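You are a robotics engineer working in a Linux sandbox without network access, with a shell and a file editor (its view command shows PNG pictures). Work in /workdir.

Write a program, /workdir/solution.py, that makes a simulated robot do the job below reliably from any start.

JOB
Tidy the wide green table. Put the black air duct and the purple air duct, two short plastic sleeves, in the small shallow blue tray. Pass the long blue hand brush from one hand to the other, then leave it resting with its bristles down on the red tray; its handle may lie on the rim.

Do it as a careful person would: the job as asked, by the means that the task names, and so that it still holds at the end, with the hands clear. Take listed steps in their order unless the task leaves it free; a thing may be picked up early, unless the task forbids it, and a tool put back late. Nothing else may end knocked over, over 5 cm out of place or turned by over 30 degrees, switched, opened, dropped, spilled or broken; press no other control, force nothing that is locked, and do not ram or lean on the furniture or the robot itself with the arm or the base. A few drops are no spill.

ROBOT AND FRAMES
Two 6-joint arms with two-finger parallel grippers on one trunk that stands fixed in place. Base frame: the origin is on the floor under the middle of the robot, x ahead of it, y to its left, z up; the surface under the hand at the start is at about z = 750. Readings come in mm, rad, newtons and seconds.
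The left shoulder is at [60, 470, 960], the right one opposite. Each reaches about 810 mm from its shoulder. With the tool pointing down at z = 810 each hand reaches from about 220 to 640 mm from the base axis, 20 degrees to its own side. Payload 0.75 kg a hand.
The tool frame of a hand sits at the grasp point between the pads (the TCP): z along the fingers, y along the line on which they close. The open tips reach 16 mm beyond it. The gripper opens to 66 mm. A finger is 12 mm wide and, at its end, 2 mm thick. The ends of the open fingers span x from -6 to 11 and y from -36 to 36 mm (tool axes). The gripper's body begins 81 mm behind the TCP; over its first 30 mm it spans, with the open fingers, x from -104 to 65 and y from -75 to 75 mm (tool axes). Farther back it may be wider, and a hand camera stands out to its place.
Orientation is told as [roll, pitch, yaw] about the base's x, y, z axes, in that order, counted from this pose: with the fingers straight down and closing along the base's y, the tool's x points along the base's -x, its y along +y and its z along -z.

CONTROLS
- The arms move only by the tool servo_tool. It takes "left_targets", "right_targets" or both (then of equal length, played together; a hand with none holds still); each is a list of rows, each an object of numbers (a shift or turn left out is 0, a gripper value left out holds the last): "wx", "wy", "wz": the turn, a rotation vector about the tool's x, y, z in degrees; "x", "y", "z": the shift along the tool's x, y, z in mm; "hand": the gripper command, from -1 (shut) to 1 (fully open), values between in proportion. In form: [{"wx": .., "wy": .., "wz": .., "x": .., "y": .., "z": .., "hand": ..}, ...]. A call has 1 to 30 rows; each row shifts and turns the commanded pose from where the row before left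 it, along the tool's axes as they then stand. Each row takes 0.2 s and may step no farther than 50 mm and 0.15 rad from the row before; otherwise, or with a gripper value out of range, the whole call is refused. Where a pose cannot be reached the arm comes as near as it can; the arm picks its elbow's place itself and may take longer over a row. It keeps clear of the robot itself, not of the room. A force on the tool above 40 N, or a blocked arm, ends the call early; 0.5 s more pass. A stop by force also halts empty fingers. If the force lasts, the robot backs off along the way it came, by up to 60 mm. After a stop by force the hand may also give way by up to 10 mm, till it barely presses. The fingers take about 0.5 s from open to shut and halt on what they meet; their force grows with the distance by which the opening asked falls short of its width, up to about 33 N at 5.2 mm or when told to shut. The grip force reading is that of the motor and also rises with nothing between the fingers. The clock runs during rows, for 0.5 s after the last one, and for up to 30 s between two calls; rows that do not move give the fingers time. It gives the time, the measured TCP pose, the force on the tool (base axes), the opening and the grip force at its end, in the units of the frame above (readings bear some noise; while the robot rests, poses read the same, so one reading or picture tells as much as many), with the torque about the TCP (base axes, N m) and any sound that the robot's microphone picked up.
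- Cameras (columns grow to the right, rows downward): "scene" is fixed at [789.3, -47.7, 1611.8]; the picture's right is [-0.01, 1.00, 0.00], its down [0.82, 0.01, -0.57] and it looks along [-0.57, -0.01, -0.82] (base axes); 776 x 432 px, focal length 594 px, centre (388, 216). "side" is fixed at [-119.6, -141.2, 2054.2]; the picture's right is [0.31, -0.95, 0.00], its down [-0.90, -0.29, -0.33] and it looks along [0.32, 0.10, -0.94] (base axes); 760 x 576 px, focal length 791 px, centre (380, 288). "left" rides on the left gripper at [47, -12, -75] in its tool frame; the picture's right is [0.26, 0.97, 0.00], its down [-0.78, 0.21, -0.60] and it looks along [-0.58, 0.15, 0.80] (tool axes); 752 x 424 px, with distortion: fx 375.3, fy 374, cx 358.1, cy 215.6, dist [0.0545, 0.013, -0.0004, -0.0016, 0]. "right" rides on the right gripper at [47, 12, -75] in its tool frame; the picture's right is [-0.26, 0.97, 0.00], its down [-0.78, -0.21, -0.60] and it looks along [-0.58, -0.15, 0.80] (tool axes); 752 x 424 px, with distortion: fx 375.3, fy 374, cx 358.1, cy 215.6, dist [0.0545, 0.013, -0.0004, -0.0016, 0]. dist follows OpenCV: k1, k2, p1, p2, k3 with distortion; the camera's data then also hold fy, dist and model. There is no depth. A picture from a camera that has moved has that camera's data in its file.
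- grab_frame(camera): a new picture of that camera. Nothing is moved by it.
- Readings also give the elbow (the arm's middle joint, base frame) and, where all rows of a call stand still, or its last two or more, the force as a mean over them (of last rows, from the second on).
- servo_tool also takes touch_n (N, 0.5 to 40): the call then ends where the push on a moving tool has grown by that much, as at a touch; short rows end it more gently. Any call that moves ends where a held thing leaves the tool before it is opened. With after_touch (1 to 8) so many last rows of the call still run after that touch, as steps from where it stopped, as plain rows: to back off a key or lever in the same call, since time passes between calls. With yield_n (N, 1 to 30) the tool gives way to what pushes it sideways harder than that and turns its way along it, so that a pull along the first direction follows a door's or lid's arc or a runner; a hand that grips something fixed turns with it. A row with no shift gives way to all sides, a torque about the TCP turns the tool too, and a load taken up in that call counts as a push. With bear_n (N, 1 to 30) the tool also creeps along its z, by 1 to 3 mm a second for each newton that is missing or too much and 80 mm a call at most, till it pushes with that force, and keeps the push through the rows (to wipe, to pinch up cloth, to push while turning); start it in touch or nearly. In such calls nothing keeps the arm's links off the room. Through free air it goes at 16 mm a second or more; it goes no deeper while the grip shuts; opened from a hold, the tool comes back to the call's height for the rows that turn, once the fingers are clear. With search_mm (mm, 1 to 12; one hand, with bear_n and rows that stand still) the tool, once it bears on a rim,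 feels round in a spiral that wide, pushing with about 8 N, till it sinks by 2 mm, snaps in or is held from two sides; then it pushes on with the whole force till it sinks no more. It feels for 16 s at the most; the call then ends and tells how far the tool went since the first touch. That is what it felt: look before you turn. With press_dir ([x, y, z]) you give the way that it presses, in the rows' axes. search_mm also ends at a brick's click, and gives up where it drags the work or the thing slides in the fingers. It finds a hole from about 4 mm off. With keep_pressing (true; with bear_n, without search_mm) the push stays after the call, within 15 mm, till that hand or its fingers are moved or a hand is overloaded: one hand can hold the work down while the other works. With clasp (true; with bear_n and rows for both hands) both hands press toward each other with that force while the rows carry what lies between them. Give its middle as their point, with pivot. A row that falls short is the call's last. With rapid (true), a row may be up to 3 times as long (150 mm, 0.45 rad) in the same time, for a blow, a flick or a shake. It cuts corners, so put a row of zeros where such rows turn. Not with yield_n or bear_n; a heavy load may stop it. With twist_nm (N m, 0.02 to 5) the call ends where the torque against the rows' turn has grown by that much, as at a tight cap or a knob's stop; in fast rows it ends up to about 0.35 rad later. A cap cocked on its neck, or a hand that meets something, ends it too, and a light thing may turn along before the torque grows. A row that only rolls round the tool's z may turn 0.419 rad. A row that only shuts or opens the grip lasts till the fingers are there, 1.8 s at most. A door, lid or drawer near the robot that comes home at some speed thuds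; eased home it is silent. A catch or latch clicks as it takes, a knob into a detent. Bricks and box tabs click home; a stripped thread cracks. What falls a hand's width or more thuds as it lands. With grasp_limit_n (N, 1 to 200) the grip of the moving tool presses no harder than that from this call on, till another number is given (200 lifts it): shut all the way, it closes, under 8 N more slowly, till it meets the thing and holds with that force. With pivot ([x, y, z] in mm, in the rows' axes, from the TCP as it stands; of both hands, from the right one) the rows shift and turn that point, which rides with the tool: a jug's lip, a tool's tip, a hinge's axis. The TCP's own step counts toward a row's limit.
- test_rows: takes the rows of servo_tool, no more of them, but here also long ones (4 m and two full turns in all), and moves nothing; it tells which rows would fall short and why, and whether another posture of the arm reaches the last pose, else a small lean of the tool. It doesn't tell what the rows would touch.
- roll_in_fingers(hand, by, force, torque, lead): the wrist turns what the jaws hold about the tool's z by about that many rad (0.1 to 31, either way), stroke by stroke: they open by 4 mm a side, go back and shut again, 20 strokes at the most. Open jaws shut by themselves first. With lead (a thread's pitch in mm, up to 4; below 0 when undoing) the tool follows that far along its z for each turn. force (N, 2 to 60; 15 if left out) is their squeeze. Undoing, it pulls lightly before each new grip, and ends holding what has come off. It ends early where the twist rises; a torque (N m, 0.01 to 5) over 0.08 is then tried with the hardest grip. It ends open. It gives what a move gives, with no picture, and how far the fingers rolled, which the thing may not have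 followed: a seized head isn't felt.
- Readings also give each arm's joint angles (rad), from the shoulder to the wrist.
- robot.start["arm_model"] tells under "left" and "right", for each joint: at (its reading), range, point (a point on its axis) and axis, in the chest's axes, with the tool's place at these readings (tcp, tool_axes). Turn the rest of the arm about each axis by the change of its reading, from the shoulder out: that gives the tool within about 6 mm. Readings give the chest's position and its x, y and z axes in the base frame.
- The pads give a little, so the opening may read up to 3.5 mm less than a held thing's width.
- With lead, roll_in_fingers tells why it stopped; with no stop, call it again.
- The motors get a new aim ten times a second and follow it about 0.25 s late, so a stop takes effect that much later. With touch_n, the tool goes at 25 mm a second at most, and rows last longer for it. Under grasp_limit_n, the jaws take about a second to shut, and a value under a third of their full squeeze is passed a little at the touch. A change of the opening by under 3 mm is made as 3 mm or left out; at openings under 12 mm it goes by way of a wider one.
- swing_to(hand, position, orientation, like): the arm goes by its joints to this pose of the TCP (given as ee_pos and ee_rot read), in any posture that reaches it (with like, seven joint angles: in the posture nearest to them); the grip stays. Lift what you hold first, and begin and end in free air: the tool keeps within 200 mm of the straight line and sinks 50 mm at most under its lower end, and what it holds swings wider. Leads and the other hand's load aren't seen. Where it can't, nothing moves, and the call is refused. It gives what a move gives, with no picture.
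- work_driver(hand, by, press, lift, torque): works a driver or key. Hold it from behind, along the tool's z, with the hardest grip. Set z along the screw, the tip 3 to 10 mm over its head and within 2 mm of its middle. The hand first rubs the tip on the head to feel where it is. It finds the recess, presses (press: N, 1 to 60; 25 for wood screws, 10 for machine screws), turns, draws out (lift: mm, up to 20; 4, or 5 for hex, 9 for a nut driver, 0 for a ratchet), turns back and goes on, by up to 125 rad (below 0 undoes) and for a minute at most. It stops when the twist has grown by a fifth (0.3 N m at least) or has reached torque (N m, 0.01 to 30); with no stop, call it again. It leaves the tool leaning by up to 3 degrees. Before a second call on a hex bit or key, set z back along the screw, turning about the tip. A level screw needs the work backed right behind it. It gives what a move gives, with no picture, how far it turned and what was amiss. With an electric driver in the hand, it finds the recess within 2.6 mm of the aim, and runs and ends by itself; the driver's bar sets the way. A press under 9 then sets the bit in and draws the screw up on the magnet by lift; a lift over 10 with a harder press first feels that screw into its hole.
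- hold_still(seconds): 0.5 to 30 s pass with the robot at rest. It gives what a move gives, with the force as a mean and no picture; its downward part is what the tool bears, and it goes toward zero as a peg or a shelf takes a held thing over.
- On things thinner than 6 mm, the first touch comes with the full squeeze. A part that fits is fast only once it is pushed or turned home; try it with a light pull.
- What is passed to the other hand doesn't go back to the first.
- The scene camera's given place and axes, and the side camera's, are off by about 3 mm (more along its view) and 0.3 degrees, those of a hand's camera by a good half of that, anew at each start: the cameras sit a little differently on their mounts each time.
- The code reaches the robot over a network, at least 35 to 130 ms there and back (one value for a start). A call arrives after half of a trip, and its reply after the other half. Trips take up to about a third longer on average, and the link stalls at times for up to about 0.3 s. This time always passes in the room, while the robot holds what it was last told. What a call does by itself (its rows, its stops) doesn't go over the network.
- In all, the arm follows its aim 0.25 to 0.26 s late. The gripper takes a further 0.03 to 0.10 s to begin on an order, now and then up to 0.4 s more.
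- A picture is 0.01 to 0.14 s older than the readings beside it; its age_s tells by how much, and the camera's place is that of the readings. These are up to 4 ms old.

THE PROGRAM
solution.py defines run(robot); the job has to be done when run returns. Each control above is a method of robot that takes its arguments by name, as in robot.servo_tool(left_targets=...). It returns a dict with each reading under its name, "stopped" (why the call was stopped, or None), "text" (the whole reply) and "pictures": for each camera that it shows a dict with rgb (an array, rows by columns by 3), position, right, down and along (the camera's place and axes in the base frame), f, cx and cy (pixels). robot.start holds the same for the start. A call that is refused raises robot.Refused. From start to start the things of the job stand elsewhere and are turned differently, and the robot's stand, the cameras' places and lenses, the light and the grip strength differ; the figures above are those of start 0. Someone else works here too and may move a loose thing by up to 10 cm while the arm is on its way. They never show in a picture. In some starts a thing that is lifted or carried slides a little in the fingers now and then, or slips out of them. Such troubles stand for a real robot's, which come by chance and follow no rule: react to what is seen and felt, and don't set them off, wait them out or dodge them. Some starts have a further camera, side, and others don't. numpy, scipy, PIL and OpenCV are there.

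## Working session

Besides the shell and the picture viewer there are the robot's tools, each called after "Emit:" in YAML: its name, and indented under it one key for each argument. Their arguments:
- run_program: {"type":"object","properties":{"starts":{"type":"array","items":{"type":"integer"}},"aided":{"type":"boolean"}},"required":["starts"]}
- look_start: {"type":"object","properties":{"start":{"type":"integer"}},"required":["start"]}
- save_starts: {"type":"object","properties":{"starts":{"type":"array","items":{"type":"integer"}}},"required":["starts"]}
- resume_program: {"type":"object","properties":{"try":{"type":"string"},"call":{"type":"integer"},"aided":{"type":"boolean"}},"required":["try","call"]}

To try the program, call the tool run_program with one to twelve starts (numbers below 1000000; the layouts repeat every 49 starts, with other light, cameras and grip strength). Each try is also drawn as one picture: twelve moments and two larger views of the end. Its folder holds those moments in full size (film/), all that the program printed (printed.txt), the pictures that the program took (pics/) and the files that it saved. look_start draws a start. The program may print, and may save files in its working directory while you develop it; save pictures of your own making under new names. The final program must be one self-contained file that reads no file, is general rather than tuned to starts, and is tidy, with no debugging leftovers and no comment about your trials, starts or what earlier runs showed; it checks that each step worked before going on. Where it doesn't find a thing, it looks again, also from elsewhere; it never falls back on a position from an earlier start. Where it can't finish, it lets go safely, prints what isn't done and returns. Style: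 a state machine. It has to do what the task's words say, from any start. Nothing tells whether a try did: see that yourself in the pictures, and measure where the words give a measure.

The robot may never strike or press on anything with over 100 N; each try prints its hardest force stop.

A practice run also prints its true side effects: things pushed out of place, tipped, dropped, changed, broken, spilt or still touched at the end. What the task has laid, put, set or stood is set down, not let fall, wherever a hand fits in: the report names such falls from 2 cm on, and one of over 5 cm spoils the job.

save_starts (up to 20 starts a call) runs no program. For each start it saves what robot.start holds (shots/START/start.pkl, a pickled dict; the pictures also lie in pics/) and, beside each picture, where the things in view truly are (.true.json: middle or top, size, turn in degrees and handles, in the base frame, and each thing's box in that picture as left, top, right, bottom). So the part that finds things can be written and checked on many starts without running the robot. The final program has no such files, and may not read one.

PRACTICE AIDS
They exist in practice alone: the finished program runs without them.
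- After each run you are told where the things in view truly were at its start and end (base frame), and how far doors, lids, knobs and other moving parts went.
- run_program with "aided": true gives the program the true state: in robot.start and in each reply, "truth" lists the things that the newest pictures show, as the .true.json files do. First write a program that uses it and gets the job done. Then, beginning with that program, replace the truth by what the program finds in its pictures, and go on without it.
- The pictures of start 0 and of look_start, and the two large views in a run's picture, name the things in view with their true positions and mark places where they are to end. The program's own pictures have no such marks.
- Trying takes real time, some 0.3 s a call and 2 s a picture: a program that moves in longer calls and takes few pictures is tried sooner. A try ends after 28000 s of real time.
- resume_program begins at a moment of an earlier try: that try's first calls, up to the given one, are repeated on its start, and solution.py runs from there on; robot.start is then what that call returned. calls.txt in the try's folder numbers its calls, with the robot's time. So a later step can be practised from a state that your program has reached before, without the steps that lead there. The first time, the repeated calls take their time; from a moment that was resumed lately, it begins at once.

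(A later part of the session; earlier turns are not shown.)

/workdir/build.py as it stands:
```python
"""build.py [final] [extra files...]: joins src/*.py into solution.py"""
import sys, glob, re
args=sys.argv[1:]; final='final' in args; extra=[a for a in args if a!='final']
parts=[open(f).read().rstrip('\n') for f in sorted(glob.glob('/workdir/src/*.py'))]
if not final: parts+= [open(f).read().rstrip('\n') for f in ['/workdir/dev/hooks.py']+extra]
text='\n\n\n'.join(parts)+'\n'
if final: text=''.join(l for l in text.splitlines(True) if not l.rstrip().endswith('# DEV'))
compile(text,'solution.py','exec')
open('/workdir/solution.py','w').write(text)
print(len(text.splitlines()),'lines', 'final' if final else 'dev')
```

View /tmp/m5510.png

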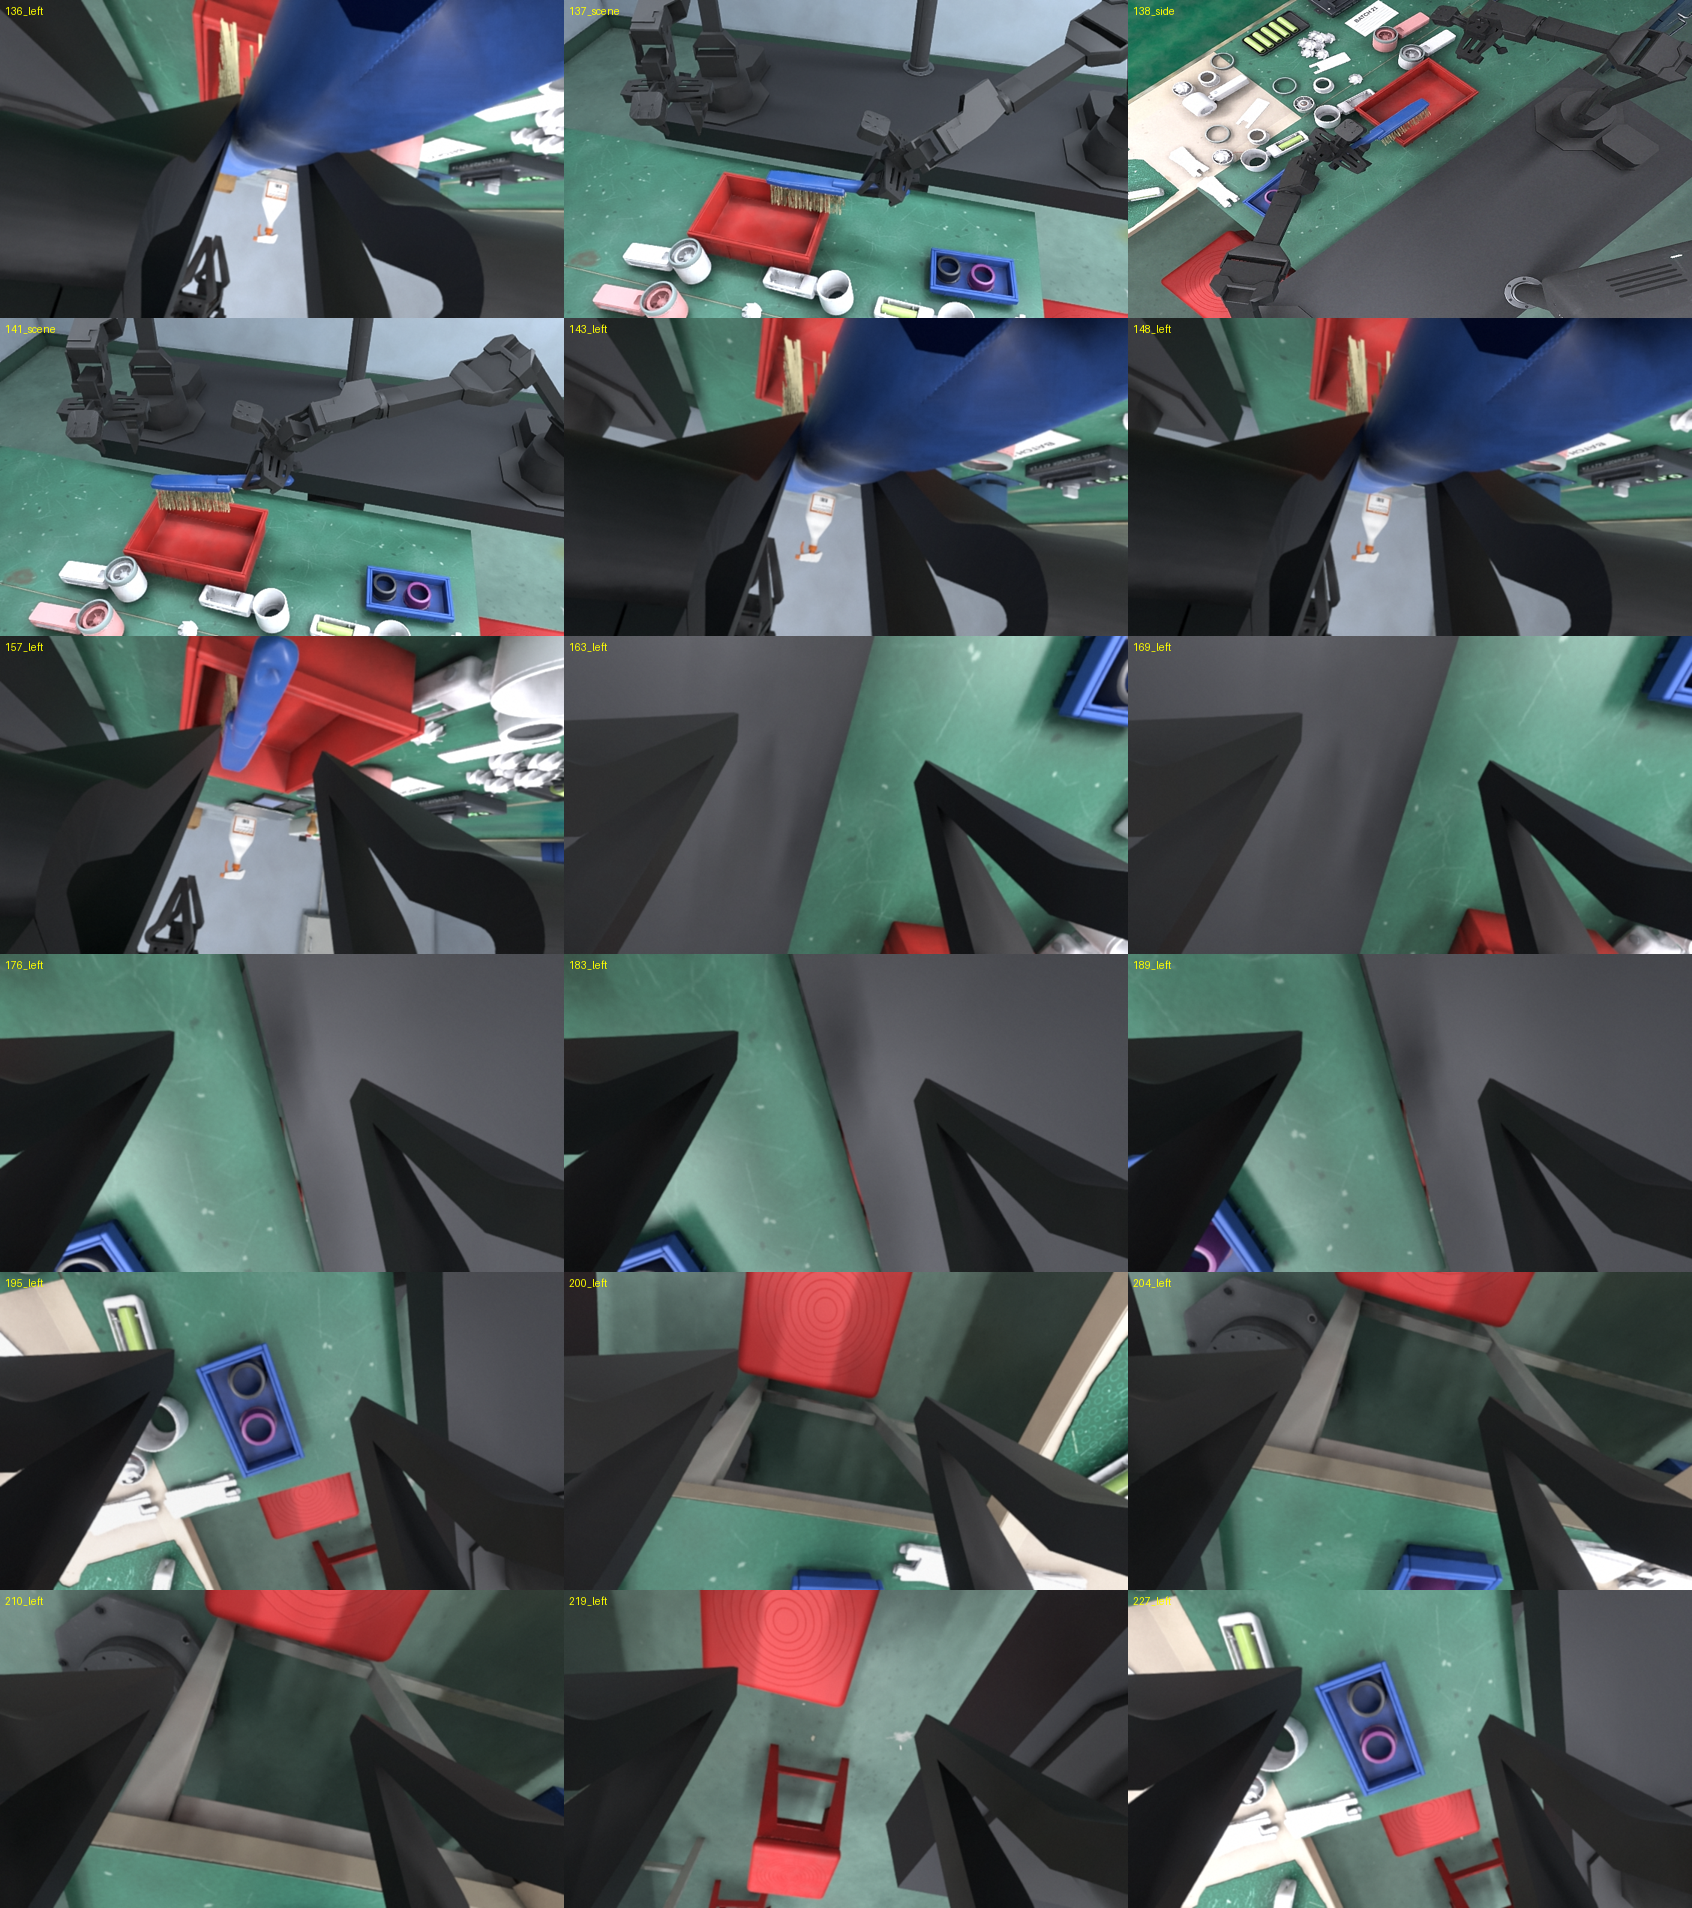

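```bash
cd /workdir && cat src/30_vision.py
```

```text
# ------------------------------------------------------------------ pictures

def ramp(x, low, high):
    return np.clip((x - low) / (high - low), 0.0, 1.0)


def colour_maps(rgb):
    """How surely each pixel has each colour of the job, from 0 to 1."""
    r, g, b = cv2.split(cv2.GaussianBlur(rgb, (0, 0), 0.7))
    total = r + g + b + 30
    green = (g - np.maximum(r, b)) / total
    table = green > 0.035
    light = np.median(total[table]) if table.mean() > 0.02 else 330.0
    maps = {
        "blue": ramp(np.minimum(b - g, 0.6 * (b - r)) / total, 0.04, 0.085),
        "red": ramp((r - np.maximum(g, b)) / total, 0.08, 0.17),
        "purple": ramp((np.minimum(r, b) - g) / total, 0.0, 0.05) * ramp((r - g) / total, 0.01, 0.05),
    }
    straw = ramp((g - b) / total, 0.015, 0.04) * ramp((r - g) / total, -0.015, 0.01) * (1 - maps["red"])
    grey = ramp(np.maximum(np.abs(g - r), np.abs(g - b)) / total, 0.065, 0.035) * ramp(total / light, 1.6, 1.3)
    dark = ramp(total / light, 0.6, 0.42)
    plain = 1 - np.maximum.reduce(list(maps.values()))
    maps["black"] = np.maximum(grey, dark) * plain
    maps["white"] = ramp(green, 0.035, 0.015) * ramp(total / light, 1.25, 1.55) * plain
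    return {**maps, "straw": cv2.GaussianBlur(straw, (0, 0), 1.5)}


def sample(image, pixels):
    flat = pixels.reshape(-1, 2).astype(np.float32)
    parts = [cv2.remap(image, flat[None, i:i + 30000], None, cv2.INTER_LINEAR)[0]
             for i in range(0, len(flat), 30000)]
    return np.concatenate(parts).reshape(pixels.shape[:-1] + image.shape[2:])


def picture_pose(picture):
    axes = np.array([picture[k] for k in ("right", "down", "along")]).T
    return pose(picture["position"], Rotation.from_matrix(axes).as_matrix())


class View:
    """A picture, its camera's pose, and the bodies that stand in its way."""

    def __init__(self, picture):
        self.rgb = np.asarray(picture["rgb"], np.float32)
        self.maps = colour_maps(self.rgb)
        self.pose = picture_pose(picture)
        self.focal = np.array([picture["f"], picture.get("fy", picture["f"])])
        self.centre = np.array([picture["cx"], picture["cy"]]) - PIXEL_MIDDLE
        self.dist = picture.get("dist", np.zeros(5))
        self.size = np.array(self.rgb.shape[1::-1])
        self.riding = []    # (solid, pose in the camera's frame, margin)
        self.standing = []  # (solid, pose in the base frame, margin)

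    def pixels(self, local):
        """Where points of the camera's frame show; those behind it land far outside."""
        z = local[..., 2]
        x, y = np.clip(np.moveaxis(local[..., :2], -1, 0) / np.maximum(z, 1e-3), -3, 3)
        k1, k2, p1, p2, k3 = self.dist
        r2 = x * x + y * y
        gain = 1 + r2 * (k1 + r2 * (k2 + r2 * k3))
        u = x * gain + 2 * p1 * x * y + p2 * (r2 + 2 * x * x)
        v = y * gain + 2 * p2 * x * y + p1 * (r2 + 2 * y * y)
        return np.where(z[..., None] > 5, np.stack([u, v], -1) * self.focal + self.centre, -1e4)

    def project(self, points):
        return self.pixels(carry(inverse(self.pose), points))

    def inside(self, pixels, border=1.0):
        return ((pixels >= border) & (pixels <= self.size - 1 - border)).all(axis=-1)

    def first_hit(self, points, others=()):
        """Where the rays from the camera (0) through the points (1) meet the robot or the other bodies."""
        first = np.full(len(points), np.inf)
        for solid, T, margin in [(s, self.pose @ T, m) for s, T, m in self.riding] + self.standing + list(others):
            back = inverse(T)
            first = np.minimum(first, solid.entry(carry(back, self.pose[:3, 3]), carry(back, points), margin))
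        return first

    def blocked(self, points, others=()):
        return self.first_hit(points, others) < 1

    def outline(self, shape, T, others=()):
        """The visible outline of a shape at T: its points, their pixels, their outward normals,
        and how many points the whole outline has."""
        rows = shape.outline(carry(inverse(T), self.pose[:3, 3]))
        world = carry(T, rows[:, 0])
        at = self.project(world)
        keep = self.inside(at, 4)
        keep[keep] = ~self.blocked(world[keep], others)
        rows, world, at = rows[keep], world[keep], at[keep]
        along = unit(self.project(world + 0.2 * rows[:, 1] @ T[:3, :3].T) - at)
        out = self.project(world + 0.2 * rows[:, 2] @ T[:3, :3].T) - at
        normal = np.c_[along[:, 1], -along[:, 0]]
        return rows[:, 0], at, normal * np.sign((normal * out).sum(1))[:, None], len(keep)

    def edges(self, colour, at, normal, reach):
        """Seeks the colour's end along each normal: how far off it is, and how clear (0 to 1)."""
        span = 3 if reach < 8 else 5
        t = np.arange(-reach - span, reach + span + 1)
        spots = at[:, None] + t[None, :, None] * normal[:, None]
        line = sample(self.maps[colour], spots)
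        total = np.cumsum(np.c_[np.zeros(len(at)), line], axis=1)
        k = np.arange(span, len(t) - span)
        drop = (total[:, k] - total[:, k - span] - total[:, k + span + 1] + total[:, k + 1]) / span
        drop *= self.inside(spots[:, k - span]) & self.inside(spots[:, k + span])
        best = (drop * (1 - 0.3 * np.abs(t[k]) / reach)).argmax(axis=1)
        off = t[k][best].astype(float)
        fine = np.arange(-3, 3.01, 0.5)
        mix = sample(self.rgb, at[:, None] + (off[:, None] + fine)[..., None] * normal[:, None])
        inner, outer = mix[:, :2].mean(1), mix[:, -2:].mean(1)
        contrast = inner - outer
        share = ((mix - outer[:, None]) * contrast[:, None]).sum(2) / ((contrast ** 2).sum(1)[:, None] + 1)
        off += np.clip(share, 0, 1).sum(1) * 0.5 - 3.25
        return off, drop[np.arange(len(at)), best]


class Guess:
    """A thing's supposed pose; the rows of spread are steps by which that may well be off."""

    def __init__(self, thing, T, spread):
        self.shape, self.solids = thing.shape, thing.obstacle
        self.pose, self.prior, self.spread = T, T, spread
        self.hiders = []    # further bodies that may stand in front of it
        self.whole = 0      # the points of its outline,
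        self.in_view = 0    # those of them that could show,
        self.telling = 0    # those that have a background of another colour,
        self.seen = 0       # and those that the picture confirms
        self.closeness = 0  # how snugly the outline lies on the edges, from 0 to 1

    @property
    def share(self):
        return self.seen / max(self.telling, 1)

    def confirmed(self):
        return self.share > 0.56 and self.seen >= max(12, 0.08 * self.whole, 0.35 * self.in_view)

    def doubtful(self):
        return self.share < 0.72 and self.telling >= max(15, 0.12 * self.whole)

    def refuted(self):
        return self.share < 0.4 and self.telling >= max(8, 0.08 * self.whole)

    def bodies(self, margin=1.0):
        return [(solid, self.pose, margin) for solid in self.solids]


def fit(view, guesses, camera_spread, reaches, camera_prior=None):
    """Moves the guesses and the view's camera till the outlines lie on the picture's edges."""
    prior = view.pose if camera_prior is None else camera_prior
    firmness = block_diag(*[np.linalg.inv(s.T @ s) for s in [camera_spread] + [g.spread for g in guesses]])
    for reach in reaches:
        matches = []
        for g in guesses:
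            others = g.hiders + [b for o in guesses if o is not g for b in o.bodies()]
            local, at, normal, g.whole = view.outline(g.shape, g.pose, others)
            g.in_view, g.telling, g.seen, g.closeness = len(at), 0, 0, 0
            if len(at):
                off, clear = view.edges(g.shape.colour, at, normal, reach)
                good = clear > 0.3
                close = 1.5 + 0.5 * view.focal[0] / np.linalg.norm(carry(g.pose, local) - view.pose[:3, 3], axis=1)
                seen = good & (np.abs(off) < close)
                alike = np.minimum(*(sample(view.maps[g.shape.colour], at + d * normal) for d in (-3, 4))) > 0.6
                g.seen, g.telling = int(seen.sum()), int((seen | ~alike).sum())
                g.closeness = (good / (1 + (2 * off / close) ** 2)).sum() / (g.telling + 5)
                matches.append((g, local[good], (at + off[:, None] * normal)[good], normal[good],
                                clear[good] * min(1.0, 40 / len(at))))
        for soft in (reach * 0.6, reach * 0.35, reach * 0.25):
            info = firmness.copy()
            pull = -info @ np.concatenate([step_between(prior, view.pose)]
                                          + [step_between(g.prior, g.pose) for g in guesses])
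            for g, local, target, normal, weight in matches:
                world = carry(g.pose, local)
                at = view.project(world)
                miss = ((at - target) * normal).sum(1)
                slope = np.stack([((view.project(world + 0.1 * e) - at) * normal).sum(1) * 10
                                  for e in np.eye(3)], 1)
                J = np.zeros((len(world), len(info)))
                J[:, :6] = -np.c_[slope, np.cross(world - view.pose[:3, 3], slope)]
                k = 6 + 6 * guesses.index(g)
                J[:, k:k + 6] = np.c_[slope, np.cross(world - g.pose[:3, 3], slope)]
                w = weight / (1 + (miss / soft) ** 2) ** 2 / max(1.0, 0.25 * reach) ** 2
                info += J.T @ (J * w[:, None])
                pull -= J.T @ (w * miss)
            step = np.linalg.solve(info, pull).reshape(-1, 6)
            view.pose = nudged(view.pose, step[0])
            for g, s in zip(guesses, step[1:]):
                g.pose = nudged(g.pose, s)


def match_scores(view, guess, poses):
    """How well the outline would part its colour from the rest, for each pose in the camera's frame."""
    local, _, normal, _ = view.outline(guess.shape, guess.pose, guess.hiders)
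    if len(local) < 5:
        return np.zeros(len(poses))
    pick = np.linspace(0, len(local) - 1, min(len(local), 60)).astype(int)
    at = view.pixels(local[pick] @ poses[:, :3, :3].transpose(0, 2, 1) + poses[:, None, :3, 3])
    image, normal = view.maps[guess.shape.colour], normal[pick]
    drop = sum(sample(image, at - d * normal) - sample(image, at + d * normal) for d in (2, 5, 9)) / 3
    return (drop * view.inside(at, 5)).sum(1)


def align(view, guesses, widest):
    """Turns the view's camera, by up to the widest angle, to where the guesses match best."""
    while widest > 0.01:
        across, roll = np.linspace(-widest, widest, 17), np.linspace(-widest, widest, 5) * 0.6
        turns = np.stack(np.meshgrid(across, across, roll), -1).reshape(-1, 3)
        changes = np.tile(np.eye(4), (len(turns), 1, 1))
        changes[:, :3, :3] = turn(turns)
        scores = -np.linalg.norm(turns, axis=1) / widest
        for g in guesses:
            trust = 0.5 if g.shape.colour == "black" else 1.0
            scores += trust * match_scores(view, g, changes @ inverse(view.pose) @ g.pose)
        view.pose = view.pose @ inverse(changes[scores.argmax()])
        widest /= 4


def jiggle(view, guess):
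    """Moves a guess, within what it may be off, to where it matches best."""
    trials = np.random.default_rng(0).normal(size=(1200, len(guess.spread)))
    trials[0] = 0
    for scale in (1.0, 0.5, 0.25):
        steps = trials @ guess.spread * scale
        poses = np.tile(guess.pose, (len(steps), 1, 1))
        poses[:, :3, :3] = turn(steps[:, 3:]) @ guess.pose[:3, :3]
        poses[:, :3, 3] += steps[:, :3]
        scores = match_scores(view, guess, inverse(view.pose) @ poses) - 0.3 * scale ** 2 * (trials ** 2).sum(1)
        guess.pose = poses[scores.argmax()]


def search(view, thing, others, count=3):
    """The likeliest poses of a thing that stands anywhere on the table, each with its score."""
    cell = 5.0 if thing.period else 4.0
    xs, ys = np.arange(*WORK_AREA[:2], cell), np.arange(*WORK_AREA[2:], cell)
    grid = np.stack(np.meshgrid(xs, ys, [TABLE_Z + thing.top], indexing="ij"), -1).reshape(-1, 3)
    at = view.project(grid)
    known = view.inside(at)
    known[known] = ~view.blocked(grid[known], others)
    wanted = unwanted = view.maps[thing.shape.colour]
    if thing.shape.colour == "black":  # other things have dark holes, too
        wanted = wanted - 2 * view.maps["purple"] - view.maps["white"]
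        unwanted = unwanted + view.maps["white"]
    layers = np.array([sample(wanted, at) * known, sample(unwanted, at) * known, known], np.float32)
    half = int(max(np.linalg.norm(p, axis=1).max() for p in thing.plan) / cell) + 7
    size = [fft.next_fast_len(n + 2 * half, real=True) for n in (len(xs), len(ys))]
    layers = fft.rfft2(layers.reshape(3, len(xs), -1), size)
    yaws = np.arange(0, thing.period, math.pi / 26) if thing.period else np.zeros(1)
    scores = []
    for yaw in yaws:
        core = np.zeros((2 * half + 1,) * 2, np.uint8)
        for polygon in thing.plan:
            corners = half - (polygon @ turn(UP * yaw)[:2, :2].T)[:, ::-1] / cell
            cv2.fillConvexPoly(core, np.round(corners).astype(np.int32), 1)
        near, far = (cv2.dilate(core, cv2.getStructuringElement(cv2.MORPH_ELLIPSE, (n, n))) for n in (3, 11))
        core, halo = (fft.rfft2(m.astype(np.float32) / np.float32(m.sum()), size) for m in (core, far - near))
        sums = fft.irfft2(np.array([layers[0] * core, layers[2] * core, layers[1] * halo, layers[2] * halo]), size)
        inner, inner_seen, outer, outer_seen = sums[:, half:half + len(xs), half:half + len(ys)]
        contrast = inner / (inner_seen + 0.03) - (outer + 0.03) / (outer_seen + 0.03)
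        scores.append(np.sqrt(np.maximum(inner_seen, 0)) * contrast)
    scores, found = np.array(scores), []
    for _ in range(count):
        k, i, j = np.unravel_index(scores.argmax(), scores.shape)
        if scores[k, i, j] < 0.2:
            break
        found.append((standing(xs[i], ys[j], yaws[k]), scores[k, i, j]))
        alike = np.abs(wrap(yaws - yaws[k], thing.period or 1.0)) < 0.5
        scores[alike, max(i - 7, 0):i + 8, max(j - 7, 0):j + 8] = -1
    return found


class Silhouette:
    """The rays of a picture that pass through or close by the brush's colours, about a given point."""

    def __init__(self, view, point, hiders, lookalikes):
        steps = np.arange(-222, 223, 6.0)
        grid = point + np.stack(np.meshgrid(steps, steps), -1) @ view.pose[:3, :2].T
        self.eye, at, points = view.pose[:3, 3], view.project(grid), grid.reshape(-1, 3)
        self.ends = np.minimum(view.first_hit(points, hiders), (self.eye[2] - TABLE_Z + 3)
                               / np.maximum(self.eye[2] - points[:, 2], 1.0))
        mistakable = view.first_hit(points, lookalikes) < view.first_hit(points)
        usable = view.inside(at) & ((self.ends > 0.6) & ~mistakable).reshape(at.shape[:2])
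        blue, straw = (sample(view.maps[colour], at) * usable for colour in ("blue", "straw"))
        straw *= cv2.dilate(blue, np.ones((17, 17)))
        keep = (usable & (cv2.dilate(np.maximum(blue, straw), np.ones((7, 7))) > 0.5)).ravel()
        self.rays, self.ends = (points - self.eye)[keep].astype(np.float32), self.ends[keep].astype(np.float32)
        self.gains = {"blue": (2 * blue - 1).ravel()[keep], "straw": (straw - 0.3 - 0.5 * blue).ravel()[keep]}

    def scores(self, poses):
        """For each pose of the brush: the rays that it explains, less those that speak against it."""
        back = poses[:, :3, :3].transpose(0, 2, 1).astype(np.float32)
        eye = back @ (self.eye - poses[:, :3, 3])[..., None].astype(np.float32)
        rate = 1 / (back @ self.rays.T + np.float32(1e-6))
        first, gain = self.ends, 0.0
        for colour, *corners in BRUSH_BLOCKS:
            a, b = ((np.float32(corner)[:, None] - eye) * rate for corner in corners)
            enter, leave = np.minimum(a, b).max(axis=1), np.maximum(a, b).min(axis=1)
            hit = (enter < leave) & (enter < first)
            first, gain = np.where(hit, enter, first), np.where(hit, self.gains[colour], gain)
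        return gain.sum(axis=1)


def match_brush(silhouettes, starts):
    """Climbs from these poses of the brush to the one that best explains the pictures: its pose and its score."""
    def scores(poses):
        sunk = TABLE_Z - (poses[:, 2, :3] @ corners.T + poses[:, 2, 3:]).min(axis=1)
        return sum(s.scores(poses) for s in silhouettes) - short_of(-sunk, -2, 1) - short_of(sunk, -35, 4)

    corners = np.vstack([box(*np.ravel([low, high], "F")) for _, low, high in BRUSH_BLOCKS])
    rng, pivot = np.random.default_rng(0), pose((BRUSH_BALANCE, 0, 52))
    best = np.array(starts)
    for count, scale in ((len(best), 1.0), (8, 0.6), (4, 0.4), (2, 0.25), (1, 0.12)):
        best = best[np.argsort(-scores(best))[:count]]
        for _ in range(7):
            steps = rng.normal(size=(len(best), 160 // len(best), 6)) * (30, 14, 14, 0.5, 0.14, 0.14) * scale
            steps *= rng.random(steps.shape) < 0.5
            steps[:, 0] = 0
            moves = np.tile(np.eye(4), steps.shape[:2] + (1, 1))
            moves[..., :3, :3] = turn(steps[..., 3:].reshape(-1, 3)).reshape(steps.shape[:2] + (3, 3))
            moves[..., :3, 3] = steps[..., :3]
            trials = best[:, None] @ pivot @ moves @ inverse(pivot)
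            merit = scores(trials.reshape(-1, 4, 4)).reshape(steps.shape[:2])
            best = trials[np.arange(len(best)), merit.argmax(axis=1)]
    return best[0], merit.max()
```

```bash
cd /workdir && cat src/20_models.py && cat /tmp/cfg2.py && cat dev/hooks.py && cat dev/dumpstate.py dev/loadstate.py
```

```text
# ------------------------------------------------------------------ the things and the robot
# A thing's frame lies under its middle, on what it stands on, with x along its length.

DUCT_RADIUS, DUCT_HEIGHT = 22.5, 26.0
TRAY_FLOOR, TRAY_RIM = 4.0, 9.0   # the floor's height, the rim's width
BLUE_TRAY, RED_TRAY = (162.0, 92.0, 28.0), (252.0, 172.0, 70.0)
HANDLE_RADIUS, HEAD_HALF_WIDTH = 12.0, 17.4
HEAD_FRONT, BRUSH_BALANCE, HEAD_REAR, HANDLE_END = -142.0, -35.0, 19.0, 142.0
BRUSH_BLOCKS = [("straw", (-138, -16, 0), (14, 16, 44.4)),   # the brush, roughly: each block's colour and two corners
                ("blue", (HEAD_FRONT, -16, 45), (HEAD_REAR, 16, 59)),
                ("blue", (0, -10.5, 49), (70, 10.5, 71)), ("blue", (70, -10, 54), (139, 10, 75))]


def duct_shape(colour):
    sleeve = np.vstack([ring(DUCT_RADIUS, 0), ring(DUCT_RADIUS, 24.4), ring(21.8, DUCT_HEIGHT)])
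    flange = np.vstack([ring(25.6, 0), ring(25.6, 4)])
    return Shape(colour, [sleeve, flange])


def tray_shape(colour, length, width, height):
    a, b = length / 2 - 0.3, width / 2 - 0.3
    lip = np.vstack([box(-a, a, -b, b, height - 13.5, height - 1),
                     box(1 - a, a - 1, 1 - b, b - 1, height - 1, height)])
    return Shape(colour, [lip, box(6.4 - a, a - 6.4, 6.4 - b, b - 6.4, 0, height - 12)], spacing=6.0)


def tray_walls(length, width, height):
    a, b = length / 2, width / 2
    walls = [box(-a, a, -b, b, 0, TRAY_FLOOR)]
    for s in (-1, 1):
        walls += [box(s * a, s * (a - TRAY_RIM), -b, b, 0, height), box(-a, a, s * b, s * (b - TRAY_RIM), 0, height)]
    return [Solid(w) for w in walls]


def handle_axis(x):
    """The point of the handle's axis at x, in the brush's frame."""
    return np.array([x, 0.0, 57.5 + 0.069 * x])


def brush_shape():
    head = [(x, s * (half - inset), z)
            for z, inset in ((44.4, 2.7), (47.1, 0), (56.6, 0), (59.3, 2.7))
            for x, half in ((HEAD_FRONT + inset, 12.6), (-106, HEAD_HALF_WIDTH), (HEAD_REAR - inset, HEAD_HALF_WIDTH))
            for s in (-1, 1)]
    sections = [(-3, 11.7, 11.0), (18, 11.7, 12.6), (60, 12.1, 12.6), (108, 11.3, 12.4),
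                (130, 10.7, 9.0), (138, 8.0, 6.7), (HANDLE_END, 3.2, 2.7)]
    handle = np.vstack([handle_axis(x) + ring(1, 0, 16)[:, [2, 0, 1]] * (0, wide, high)
                        for x, wide, high in sections])
    return Shape("blue", [np.array(head), handle], plain=[box(-138, 14, -16, 16, 0, 44.4)])


def finger_solid(side):
    """A finger in the tool frame, as it stands with the gripper shut."""
    tip, root = box(0, 10.5, 0, side * 2, 15, 15), box(-25, 24, 0, side * 28, -52, -52)
    return Solid(np.vstack([tip, root]))


FINGERS = {side: (finger_solid(side), Solid(box(-26, 30, 0, side * 42, -81, -48))) for side in (-1, 1)}
PALM = [Solid(box(-36, 36, -62, 62, -120, -81)), Solid(box(-104, -30, -27, 27, -135, -81)),
        Solid(box(30, 65, -24, 24, -111, -66)), Solid(box(-36, 36, -38, 38, -225, -120))]
PLATFORM = Solid(box(-250, 178, -610, 610, 785, 834))


def hand_bodies(opening, with_palm=True):
    """The hand's bodies with their poses in the tool frame."""
    bodies = [(s, pose((0, side * opening / 2, 0))) for side, solids in FINGERS.items() for s in solids]
    return bodies + [(s, np.eye(4)) for s in PALM] * with_palm


FINGER_POINTS = {side: np.vstack([tip.surface(4.0), root.surface(12.0)]) for side, (tip, root) in FINGERS.items()}
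PALM_POINTS = np.vstack([s.surface(13.0) for s in PALM])


@cache
def hand_points(opening):
    return np.vstack([PALM_POINTS] + [points + (0, side * opening / 2, 0) for side, points in FINGER_POINTS.items()])


def link_solid(a, b, radius):
    return Solid(np.vstack([p + box(-1, 1, -1, 1, -1, 1) * radius for p in (a, b)]))


class Thing:
    """A thing of the job: its shape, its top's plan for the search, and where it is thought to be."""

    def __init__(self, name, shape, plan, top, period, middle=(0, 0, 0), attitudes=(), size=None):
        self.name, self.shape, self.top, self.period = name, shape, top, period
        self.plan = plan                      # convex polygons
        self.middle = np.array(middle, float)
        self.attitudes = attitudes            # the ways in which it can lie
        self.size = size                      # a tray's length, width and height
        self.obstacle = tray_walls(*size) if size else shape.solids
        self.points = np.vstack([s.surface(10.0) for s in shape.solids])
        self.pose, self.doubt = None, ROUGH
        self.askew = False                    # it may lie in any way and on anything
        self.not_at = []                      # places where it was sought in vain
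        self.witnesses = []                   # the fixed cameras' pictures of it since it fell

    def set_on(self, spot, attitude):
        """Its pose, turned so, with its middle over a spot and its lowest point on it."""
        x, y, _ = attitude @ self.middle
        return spot @ pose((-x, -y, -(self.points @ attitude[2]).min()), attitude)

    def inset(self, points):
        """How far the points lie within a tray's outer edge, seen from above."""
        return (np.array(self.size[:2]) / 2 - np.abs(carry(inverse(self.pose), points)[..., :2])).min(axis=-1)


def make_things():
    def rectangle(x0, x1, half):
        return np.array([(x0, -half), (x1, -half), (x1, half), (x0, half)])

    things = [Thing(f"{colour} tray", tray_shape(colour, *size), [rectangle(-size[0] / 2, size[0] / 2, size[1] / 2)],
                    size[2] - 4, math.pi, size=size)
              for colour, size in (("red", RED_TRAY), ("blue", BLUE_TRAY))]
    rolled = [turn(UP * yaw) @ turn((k * math.pi / 2, 0, 0)) for yaw in (0, math.pi) for k in range(4)]
    things.append(Thing("brush", brush_shape(),
                        [rectangle(HEAD_FRONT, HEAD_REAR, HEAD_HALF_WIDTH), rectangle(0, HANDLE_END, HANDLE_RADIUS)],
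                        57.0, 2 * math.pi, (BRUSH_BALANCE, 0, 52), rolled))
    tipped = [np.eye(3), UPSIDE_DOWN] + [turn(UP * k * math.pi / 4) @ turn((0, math.pi / 2, 0)) for k in range(8)]
    things += [Thing(f"{colour} duct", duct_shape(colour), [ring(DUCT_RADIUS, 0)[:, :2]], 18.0, 0.0,
                     (0, 0, DUCT_HEIGHT / 2), tipped)
               for colour in ("purple", "black")]
    return {t.name: t for t in things}
DEV['seek']=False
import pickle as _pickle, time as _time, re as _re
np.set_printoptions(precision=1, suppress=True, linewidth=170)
DEV = dict(n=0, truth=None, calls=0, t=0.0, noside=False)
class Logged:
    def __init__(self, robot):
        self._r = robot; self.start = robot.start; self.Refused = robot.Refused
        DEV['truth'] = robot.start.get('truth')
        if DEV['noside']: self.start['pictures'].pop('side', None)
    def __getattr__(self, name):
        f = getattr(self._r, name)
        def call(**kw):
            r = f(**kw); DEV['calls'] += 1
            if r.get('truth'):
                DEV['truth'] = tr = r['truth']
                for t in (tr.get('things', []) if isinstance(tr, dict) else tr):
                    if t['name'].endswith('tray') and 'centre' in t:
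                        old = DEV.setdefault(t['name'], t['centre'])
                        if np.abs(np.subtract(old, t['centre'])).max() > 4: log('TRAY', t['name'], I(np.subtract(t['centre'], old))); DEV[t['name']] = t['centre']
            if 'time_s' in r: DEV['t'] = r['time_s']
            for l in r.get('text', '').split('\n'):
                if l.strip() and not _re.match(r'(taken|time_s|left_|right_|chest |(left|right) joints allow|truth|picture|.* camera)', l): log('NOTE', name, len(next(iter(kw.values()))) if name == 'servo_tool' else '', l[:260])
            if r.get('stopped'): log('STOP', name, r['stopped'], '|', r['text'][:300].replace('\n', ' / '))
            return r
        return call
def log(*a): print(f"[{DEV['calls']:3d} {DEV['t']:5.1f}]", *a, flush=True)
def true_of(name, T):
    tr = DEV['truth']
    if not tr: return None
    if isinstance(tr, dict): tr = tr.get('things', [])
    key = {'brush': 'hand brush', 'red tray': 'red reject tray', 'blue tray': 'blue tray'}.get(name, 'air duct')
    c = [t for t in tr if t['name'] == key and 'centre' in t]
    return min(c, key=lambda t: np.linalg.norm(np.array(t['centre']) - T[:3, 3])) if c else None
def I(v): return '[' + ','.join(f'{x:.0f}' for x in v) + ']'
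def true_pitch(t):
    d = np.array(t['handles'][0]) - t['centre']
    return np.degrees(np.arctan2(d[2], np.hypot(d[0], d[1])) - np.arctan2(23.7, 84.5))
def tell(name, T):
    h = {'brush': 39, 'red tray': 35, 'blue tray': 14}.get(name, 13)
    c = carry(T, (0, 0, h)); tilt = np.degrees(np.arccos(min(1, T[2, 2])))
    t = true_of(name, T)
    s = name.split()[0][:3] + ('k' if 'black' in name else '') + ('e' + I(c - t['centre']) if t else I(c))
    if name == 'brush':
        e = np.degrees(Rotation.from_matrix(T[:3, :3]).as_euler('xyz'))
        s += f"p{-e[1]:.0f}r{e[0]:.0f}"
        if t: s += f"(p{true_pitch(t):.0f}t{t['tilt']})"
    elif tilt > 1 or (t and t['tilt']): s += f"t{tilt:.0f}" + (f"({t['tilt']})" if t else '')
    return s
def _debug(self, view, guesses, arm=None, tag=''):
    DEV['n'] += 1
    im = view.rgb[:, :, ::-1].astype(np.uint8).copy()
    names = []
    for g in guesses:
        name = next((t.name for t in self.things.values() if t.shape is g.shape), '?')
        _, at, _, _ = view.outline(g.shape, g.pose, g.hiders + [b for o in guesses if o is not g for b in o.bodies()])
        for p in at: cv2.circle(im, tuple(np.round(p * 8).astype(int).tolist()), 10, (0, 255, 255) if g.confirmed() else (0, 0, 255), -1, cv2.LINE_AA, 3)
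        if g.in_view or not g.whole: names.append(f"{tell(name, g.pose)}{g.seen}/{g.telling}{'' if g.confirmed() else '?'}")
    cv2.imwrite(f"dbg_{DEV['n']:03d}.jpg", im, [cv2.IMWRITE_JPEG_QUALITY, 80])
    log(f"pic {DEV['n']} {tag}", *([arm.side[0] + I(arm.pose[:3, 3]) + 'sk' + I(arm.skew[:3]) + I(np.degrees(arm.skew[3:]))] if arm else []), *names)
World.debug = _debug
def _desc(g):
    if g is None: return 'None'
    z=g.pose[:3,2]
    if not g.end: return f"l{np.degrees(np.arccos(-z[2])):.0f}"
    fl='F' if g.pose[0,0]*(1 if g.end=='front' else -1)>0 else 'N'
    return f"{g.pose[0,3]:.0f}{g.end[0]}{np.degrees(np.arcsin(abs(z[0]))):.0f}{fl}"+(f"r{np.degrees(np.arctan2(z[1],-z[2])):.0f}" if abs(z[1])>.01 else '')
World.debug_plans = lambda self, plans: log('plans', *[f"{a.side}:{c:.1f} {_desc(g)};" for c, g, a in plans])
World.debug_route = lambda self, arm, r: log(f'route {arm.side} room {r[0]:.0f} from', I(r[1][:3, 3]), 'to', I(r[3][:3, 3]), len(r[2]))
World.debug_state = lambda self, job, state: log('==', state.__name__, job.thing and job.thing.name, job.arm and job.arm.side, _desc(job.grip), 'open', job.left.opening, job.right.opening)
_run = run
def run(robot):
    import io, contextlib, traceback
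    with open('log.txt', 'w') as f:
        with contextlib.redirect_stdout(f):
            try: _run(Logged(robot))
            except Exception: print(traceback.format_exc())
    lines = open('log.txt').read().splitlines()
    seq = [l.split('==')[1].split() for l in lines if '==' in l]
    print(' '.join(w[0][:4] + (f'({w[2][0]}{w[3]})' if w[0] in ('present', 'lay', 'shift', 'pull') else '') for w in seq if w[0] != 'choose'))
    print('\n'.join([l.replace('out of reach, approached as far as the arm can', '')[:125] for l in lines if 'STOP' in l or 'out of reach' in l or 'MISS' in l or 'CLEAR' in l or 'TRAY' in l or 'SLID' in l][:8] + lines[-1:] if lines[-1] else lines[-8:]))
def _lag(self, lag, likely):
    if np.abs(lag - likely).max() > 0.012: log('lag', self.side, I(1000 * lag), I(1000 * likely), I(self.way))
Arm.debug_lag = _lag
def _seek(self, thing, place, score, g):
    if DEV.get('seek'): log('  seek', I(place[:3, 3]), f'm{score:.3f}', tell(thing.name, g.pose), 'z', I(10 * g.pose[:3, 2]), f'{g.seen}/{g.telling}/{g.in_view} c{g.closeness:.2f}')
World.debug_seek = _seek
_track = World.track
def _tracking(self, view, holder, *a):
    old = holder.grip; g = DEV['tracked'] = _track(self, view, holder, *a)
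    d = step_between(inverse(old), inverse(holder.grip))
    if not holder.load.period: d[5] = 0
    if np.linalg.norm(d[:3]) > (14 if holder.load.period else 5) or np.linalg.norm(d[3:]) > 0.17: log('SLID', holder.load.name, I(d[:3]), I(np.degrees(d[3:])))
    return g
World.track = _tracking
World.debug_clear = lambda self, arm, way, h: log('CLEAR', arm.side, I(way * h))
_world_seek = World.seek
def _dumping_seek(self, view, thing):
    if thing.askew and thing.period and DEV.get('dump'):
        def plain(v): return dict(v.__dict__, rgb=v.rgb.astype(np.uint8), maps=None, riding=[(s.corners, T, m) for s, T, m in v.riding], standing=[(s.corners, T, m) for s, T, m in v.standing])
        _pickle.dump(dict(view=plain(view), witnesses=[plain(w) for w in thing.witnesses if w is not view], poses={n: t.pose for n, t in self.things.items()},
                          truth=true_of('brush', np.eye(4))), open(f"seek_{DEV['calls']:03d}_{int(view.size[0])}.pkl", 'wb'))
    return _world_seek(self, view, thing)
World.seek = _dumping_seek
World.debug_miss = lambda self, arm, back, miss: miss > 3 and log('MISS', arm.side, back, f'{miss:.1f}')
def dump_job(job, name):
    w = job.world
    th = {n: {k: getattr(t, k) for k in ('pose', 'doubt', 'askew')} for n, t in w.things.items()}
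    ar = {s: {**{k: getattr(a, k) for k in ('reading', 'q', 'opening', 'skew', 'grip', 'sag', 'troubles', 'aim')}, 'load': a.load and a.load.name} for s, a in w.arms.items()}
    _pickle.dump(dict(things=th, arms=ar, white=w.white, clutter_away=w.clutter_away, near_edge=w.near_edge, thing=job.thing.name, arm=job.arm and job.arm.side,
                      grip=BRUSH_GRIPS.index(job.grip) if job.grip in BRUSH_GRIPS else None, giver=job.giver and job.giver.side, taker=job.taker and job.taker.side,
                      start={k: v for k, v in job.robot.start.items() if k != 'truth'} if DEV.get('first', True) else None), open(name, 'wb'))
    DEV['first'] = False
_dbg_state = World.debug_state
def _dumping_state(self, job, state):
    _dbg_state(self, job, state)
    if state.__name__ in ('approach', 'shift', 'present', 'lay') and job.thing is job.brush: dump_job(job, f"state_{DEV['calls']:03d}_{state.__name__}.pkl")
World.debug_state = _dumping_state
import sys, glob, time, pickle
for f in sorted(glob.glob('/workdir/src/*.py')): exec(compile(open(f).read(), f, 'exec'))
np.set_printoptions(precision=1, suppress=True, linewidth=170)
def I(v): return '[' + ','.join(f'{x:.0f}' for x in v) + ']'
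def desc(g):
    if g is None: return 'None'
    z=g.pose[:3,2]
    if not g.end: return f"l{np.degrees(np.arccos(-z[2])):.0f}"
    fl='F' if g.pose[0,0]*(1 if g.end=='front' else -1)>0 else 'N'
    return f"{g.pose[0,3]:.0f}{g.end[0]}{np.degrees(np.arcsin(abs(z[0]))):.0f}{fl}"+(f"r{np.degrees(np.arctan2(z[1],-z[2])):.0f}" if abs(z[1])>.01 else '')
for n in 'debug debug_seek debug_route debug_clear debug_state debug_miss'.split(): setattr(World,n,lambda *a:None)
World.debug_plans=lambda s,p: print('  plans',[f"{a.side}:{c:.1f} {desc(g)}" for c,g,a in p])
def load(path):
    import os
    d=pickle.load(open(path,'rb'))
    start=d['start'] or pickle.load(open(sorted(glob.glob(os.path.dirname(path)+'/state_*.pkl'))[0],'rb'))['start']
    class R: pass
    r=R(); r.start=start
    job=Job(r); w=job.world
    for n,t in d['things'].items(): w.things[n].__dict__.update(t)
    for s,a in d['arms'].items(): w.arms[s].__dict__.update(a); w.arms[s].load=a['load'] and w.things[a['load']]
    w.white,w.clutter_away,w.near_edge=d['white'],d['clutter_away'],d['near_edge']
    job.thing=w.things[d['thing']]; job.arm=d['arm'] and w.arms[d['arm']]; job.grip=None if d['grip'] is None else BRUSH_GRIPS[d['grip']]
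    job.giver=d['giver'] and w.arms[d['giver']]; job.taker=d['taker'] and w.arms[d['taker']]
    return job,w
```

```bash
cd /workdir && export OMP_NUM_THREADS=1 OPENBLAS_NUM_THREADS=1 && cp -r src /tmp/src_v4 && echo "DEV['seek']=True" > /tmp/cfg3.py && python3 build.py /tmp/cfg3.py && wc -l solution.py
```

```text
2250 lines dev
2250 solution.py
```

Emit:
run_program:
  starts: [5510]
  aided: true

```text
start 5510: the program ran to its end; ended at 153 s after 120 calls; force stops 0; side effects: none; picture: runs/061_start5510/film.png
truly, at the start (base frame, mm): air duct middle [281.0, 163.0, 763.0], turned -96.0 degrees; blue tray middle [380.0, 180.0, 764.0], turned -90.0 degrees; air duct middle [237.0, -7.0, 763.0], turned 91.0 degrees; hand brush middle [237.0, -374.0, 789.0], turned 98.0 degrees; red reject tray middle [375.0, -250.0, 785.0], turned -90.0 degrees; trim ring middle [500.0, -358.0, 816.0], turned -90.0 degrees; air duct middle [500.0, -356.0, 799.0], turned -90.0 degrees; impeller middle [500.0, -356.0, 797.0], turned -90.0 degrees; trim ring middle [595.0, -358.0, 816.0], turned -90.0 degrees; motor core middle [500.0, -353.0, 772.0], turned -90.0 degrees; fan power button middle [481.0, -406.0, 773.0], slid to -0.0 (shut 0.0, open 2.0); air duct middle [595.0, -356.0, 799.0], turned -90.0 degrees; hand fan middle [500.0, -411.0, 774.0], turned -90.0 degrees; impeller middle [595.0, -356.0, 797.0], turned -90.0 degrees; handle cover middle [500.0, -447.0, 781.0], turned -90.0 degrees; fan power button middle [575.0, -406.0, 773.0], slid to -0.0 (shut 0.0, open 2.0)
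truly, at the end (base frame, mm): air duct middle [383.0, 146.0, 767.0], turned -82.0 degrees; blue tray middle [382.0, 180.0, 764.0], turned -90.0 degrees; air duct middle [381.0, 213.0, 767.0], turned -137.0 degrees; hand brush middle [363.0, -288.0, 802.0], turned 99.0 degrees; red reject tray middle [375.0, -249.0, 785.0], turned -90.0 degrees; trim ring middle [500.0, -358.0, 816.0], turned -90.0 degrees; air duct middle [500.0, -356.0, 799.0], turned -90.0 degrees; impeller middle [500.0, -356.0, 797.0], turned -90.0 degrees; fan power button middle [481.0, -406.0, 773.0], slid to -0.0 (shut 0.0, open 2.0); handle cover middle [500.0, -447.0, 781.0], turned -90.0 degrees; hand fan middle [500.0, -411.0, 774.0], turned -90.0 degrees; motor core middle [500.0, -353.0, 772.0], turned -90.0 degrees; handle cover middle [498.0, 286.0, 760.0], turned -6.0 degrees; handle cover middle [504.0, 288.0, 757.0], turned 7.0 degrees; handle cover middle [498.0, 288.0, 751.0], turned 4.0 degrees; trim ring middle [595.0, -358.0, 816.0], turned -90.0 degrees
truly, parts that move: fan power button slides from 0 (shut) to 2 (open) mm: -0 at the start, -0 to -0 on the way, -0 at the end; cell spring slides from 0 (shut) to 3 (open) mm: 1.3 at the start, -0 to 1.3 on the way, -0 at the end; motor shaft turns from 0 (shut) to 360 (open) degrees: 0 at the start, 0 to 0 on the way, 0 at the end
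surv insp appr pick stow veri appr pick stow veri appr pick pres(r6r11F) take lay(l-114f50F) veri chec
[ 90 113.4] MISS left 26.0 6.4
The job is done.
```

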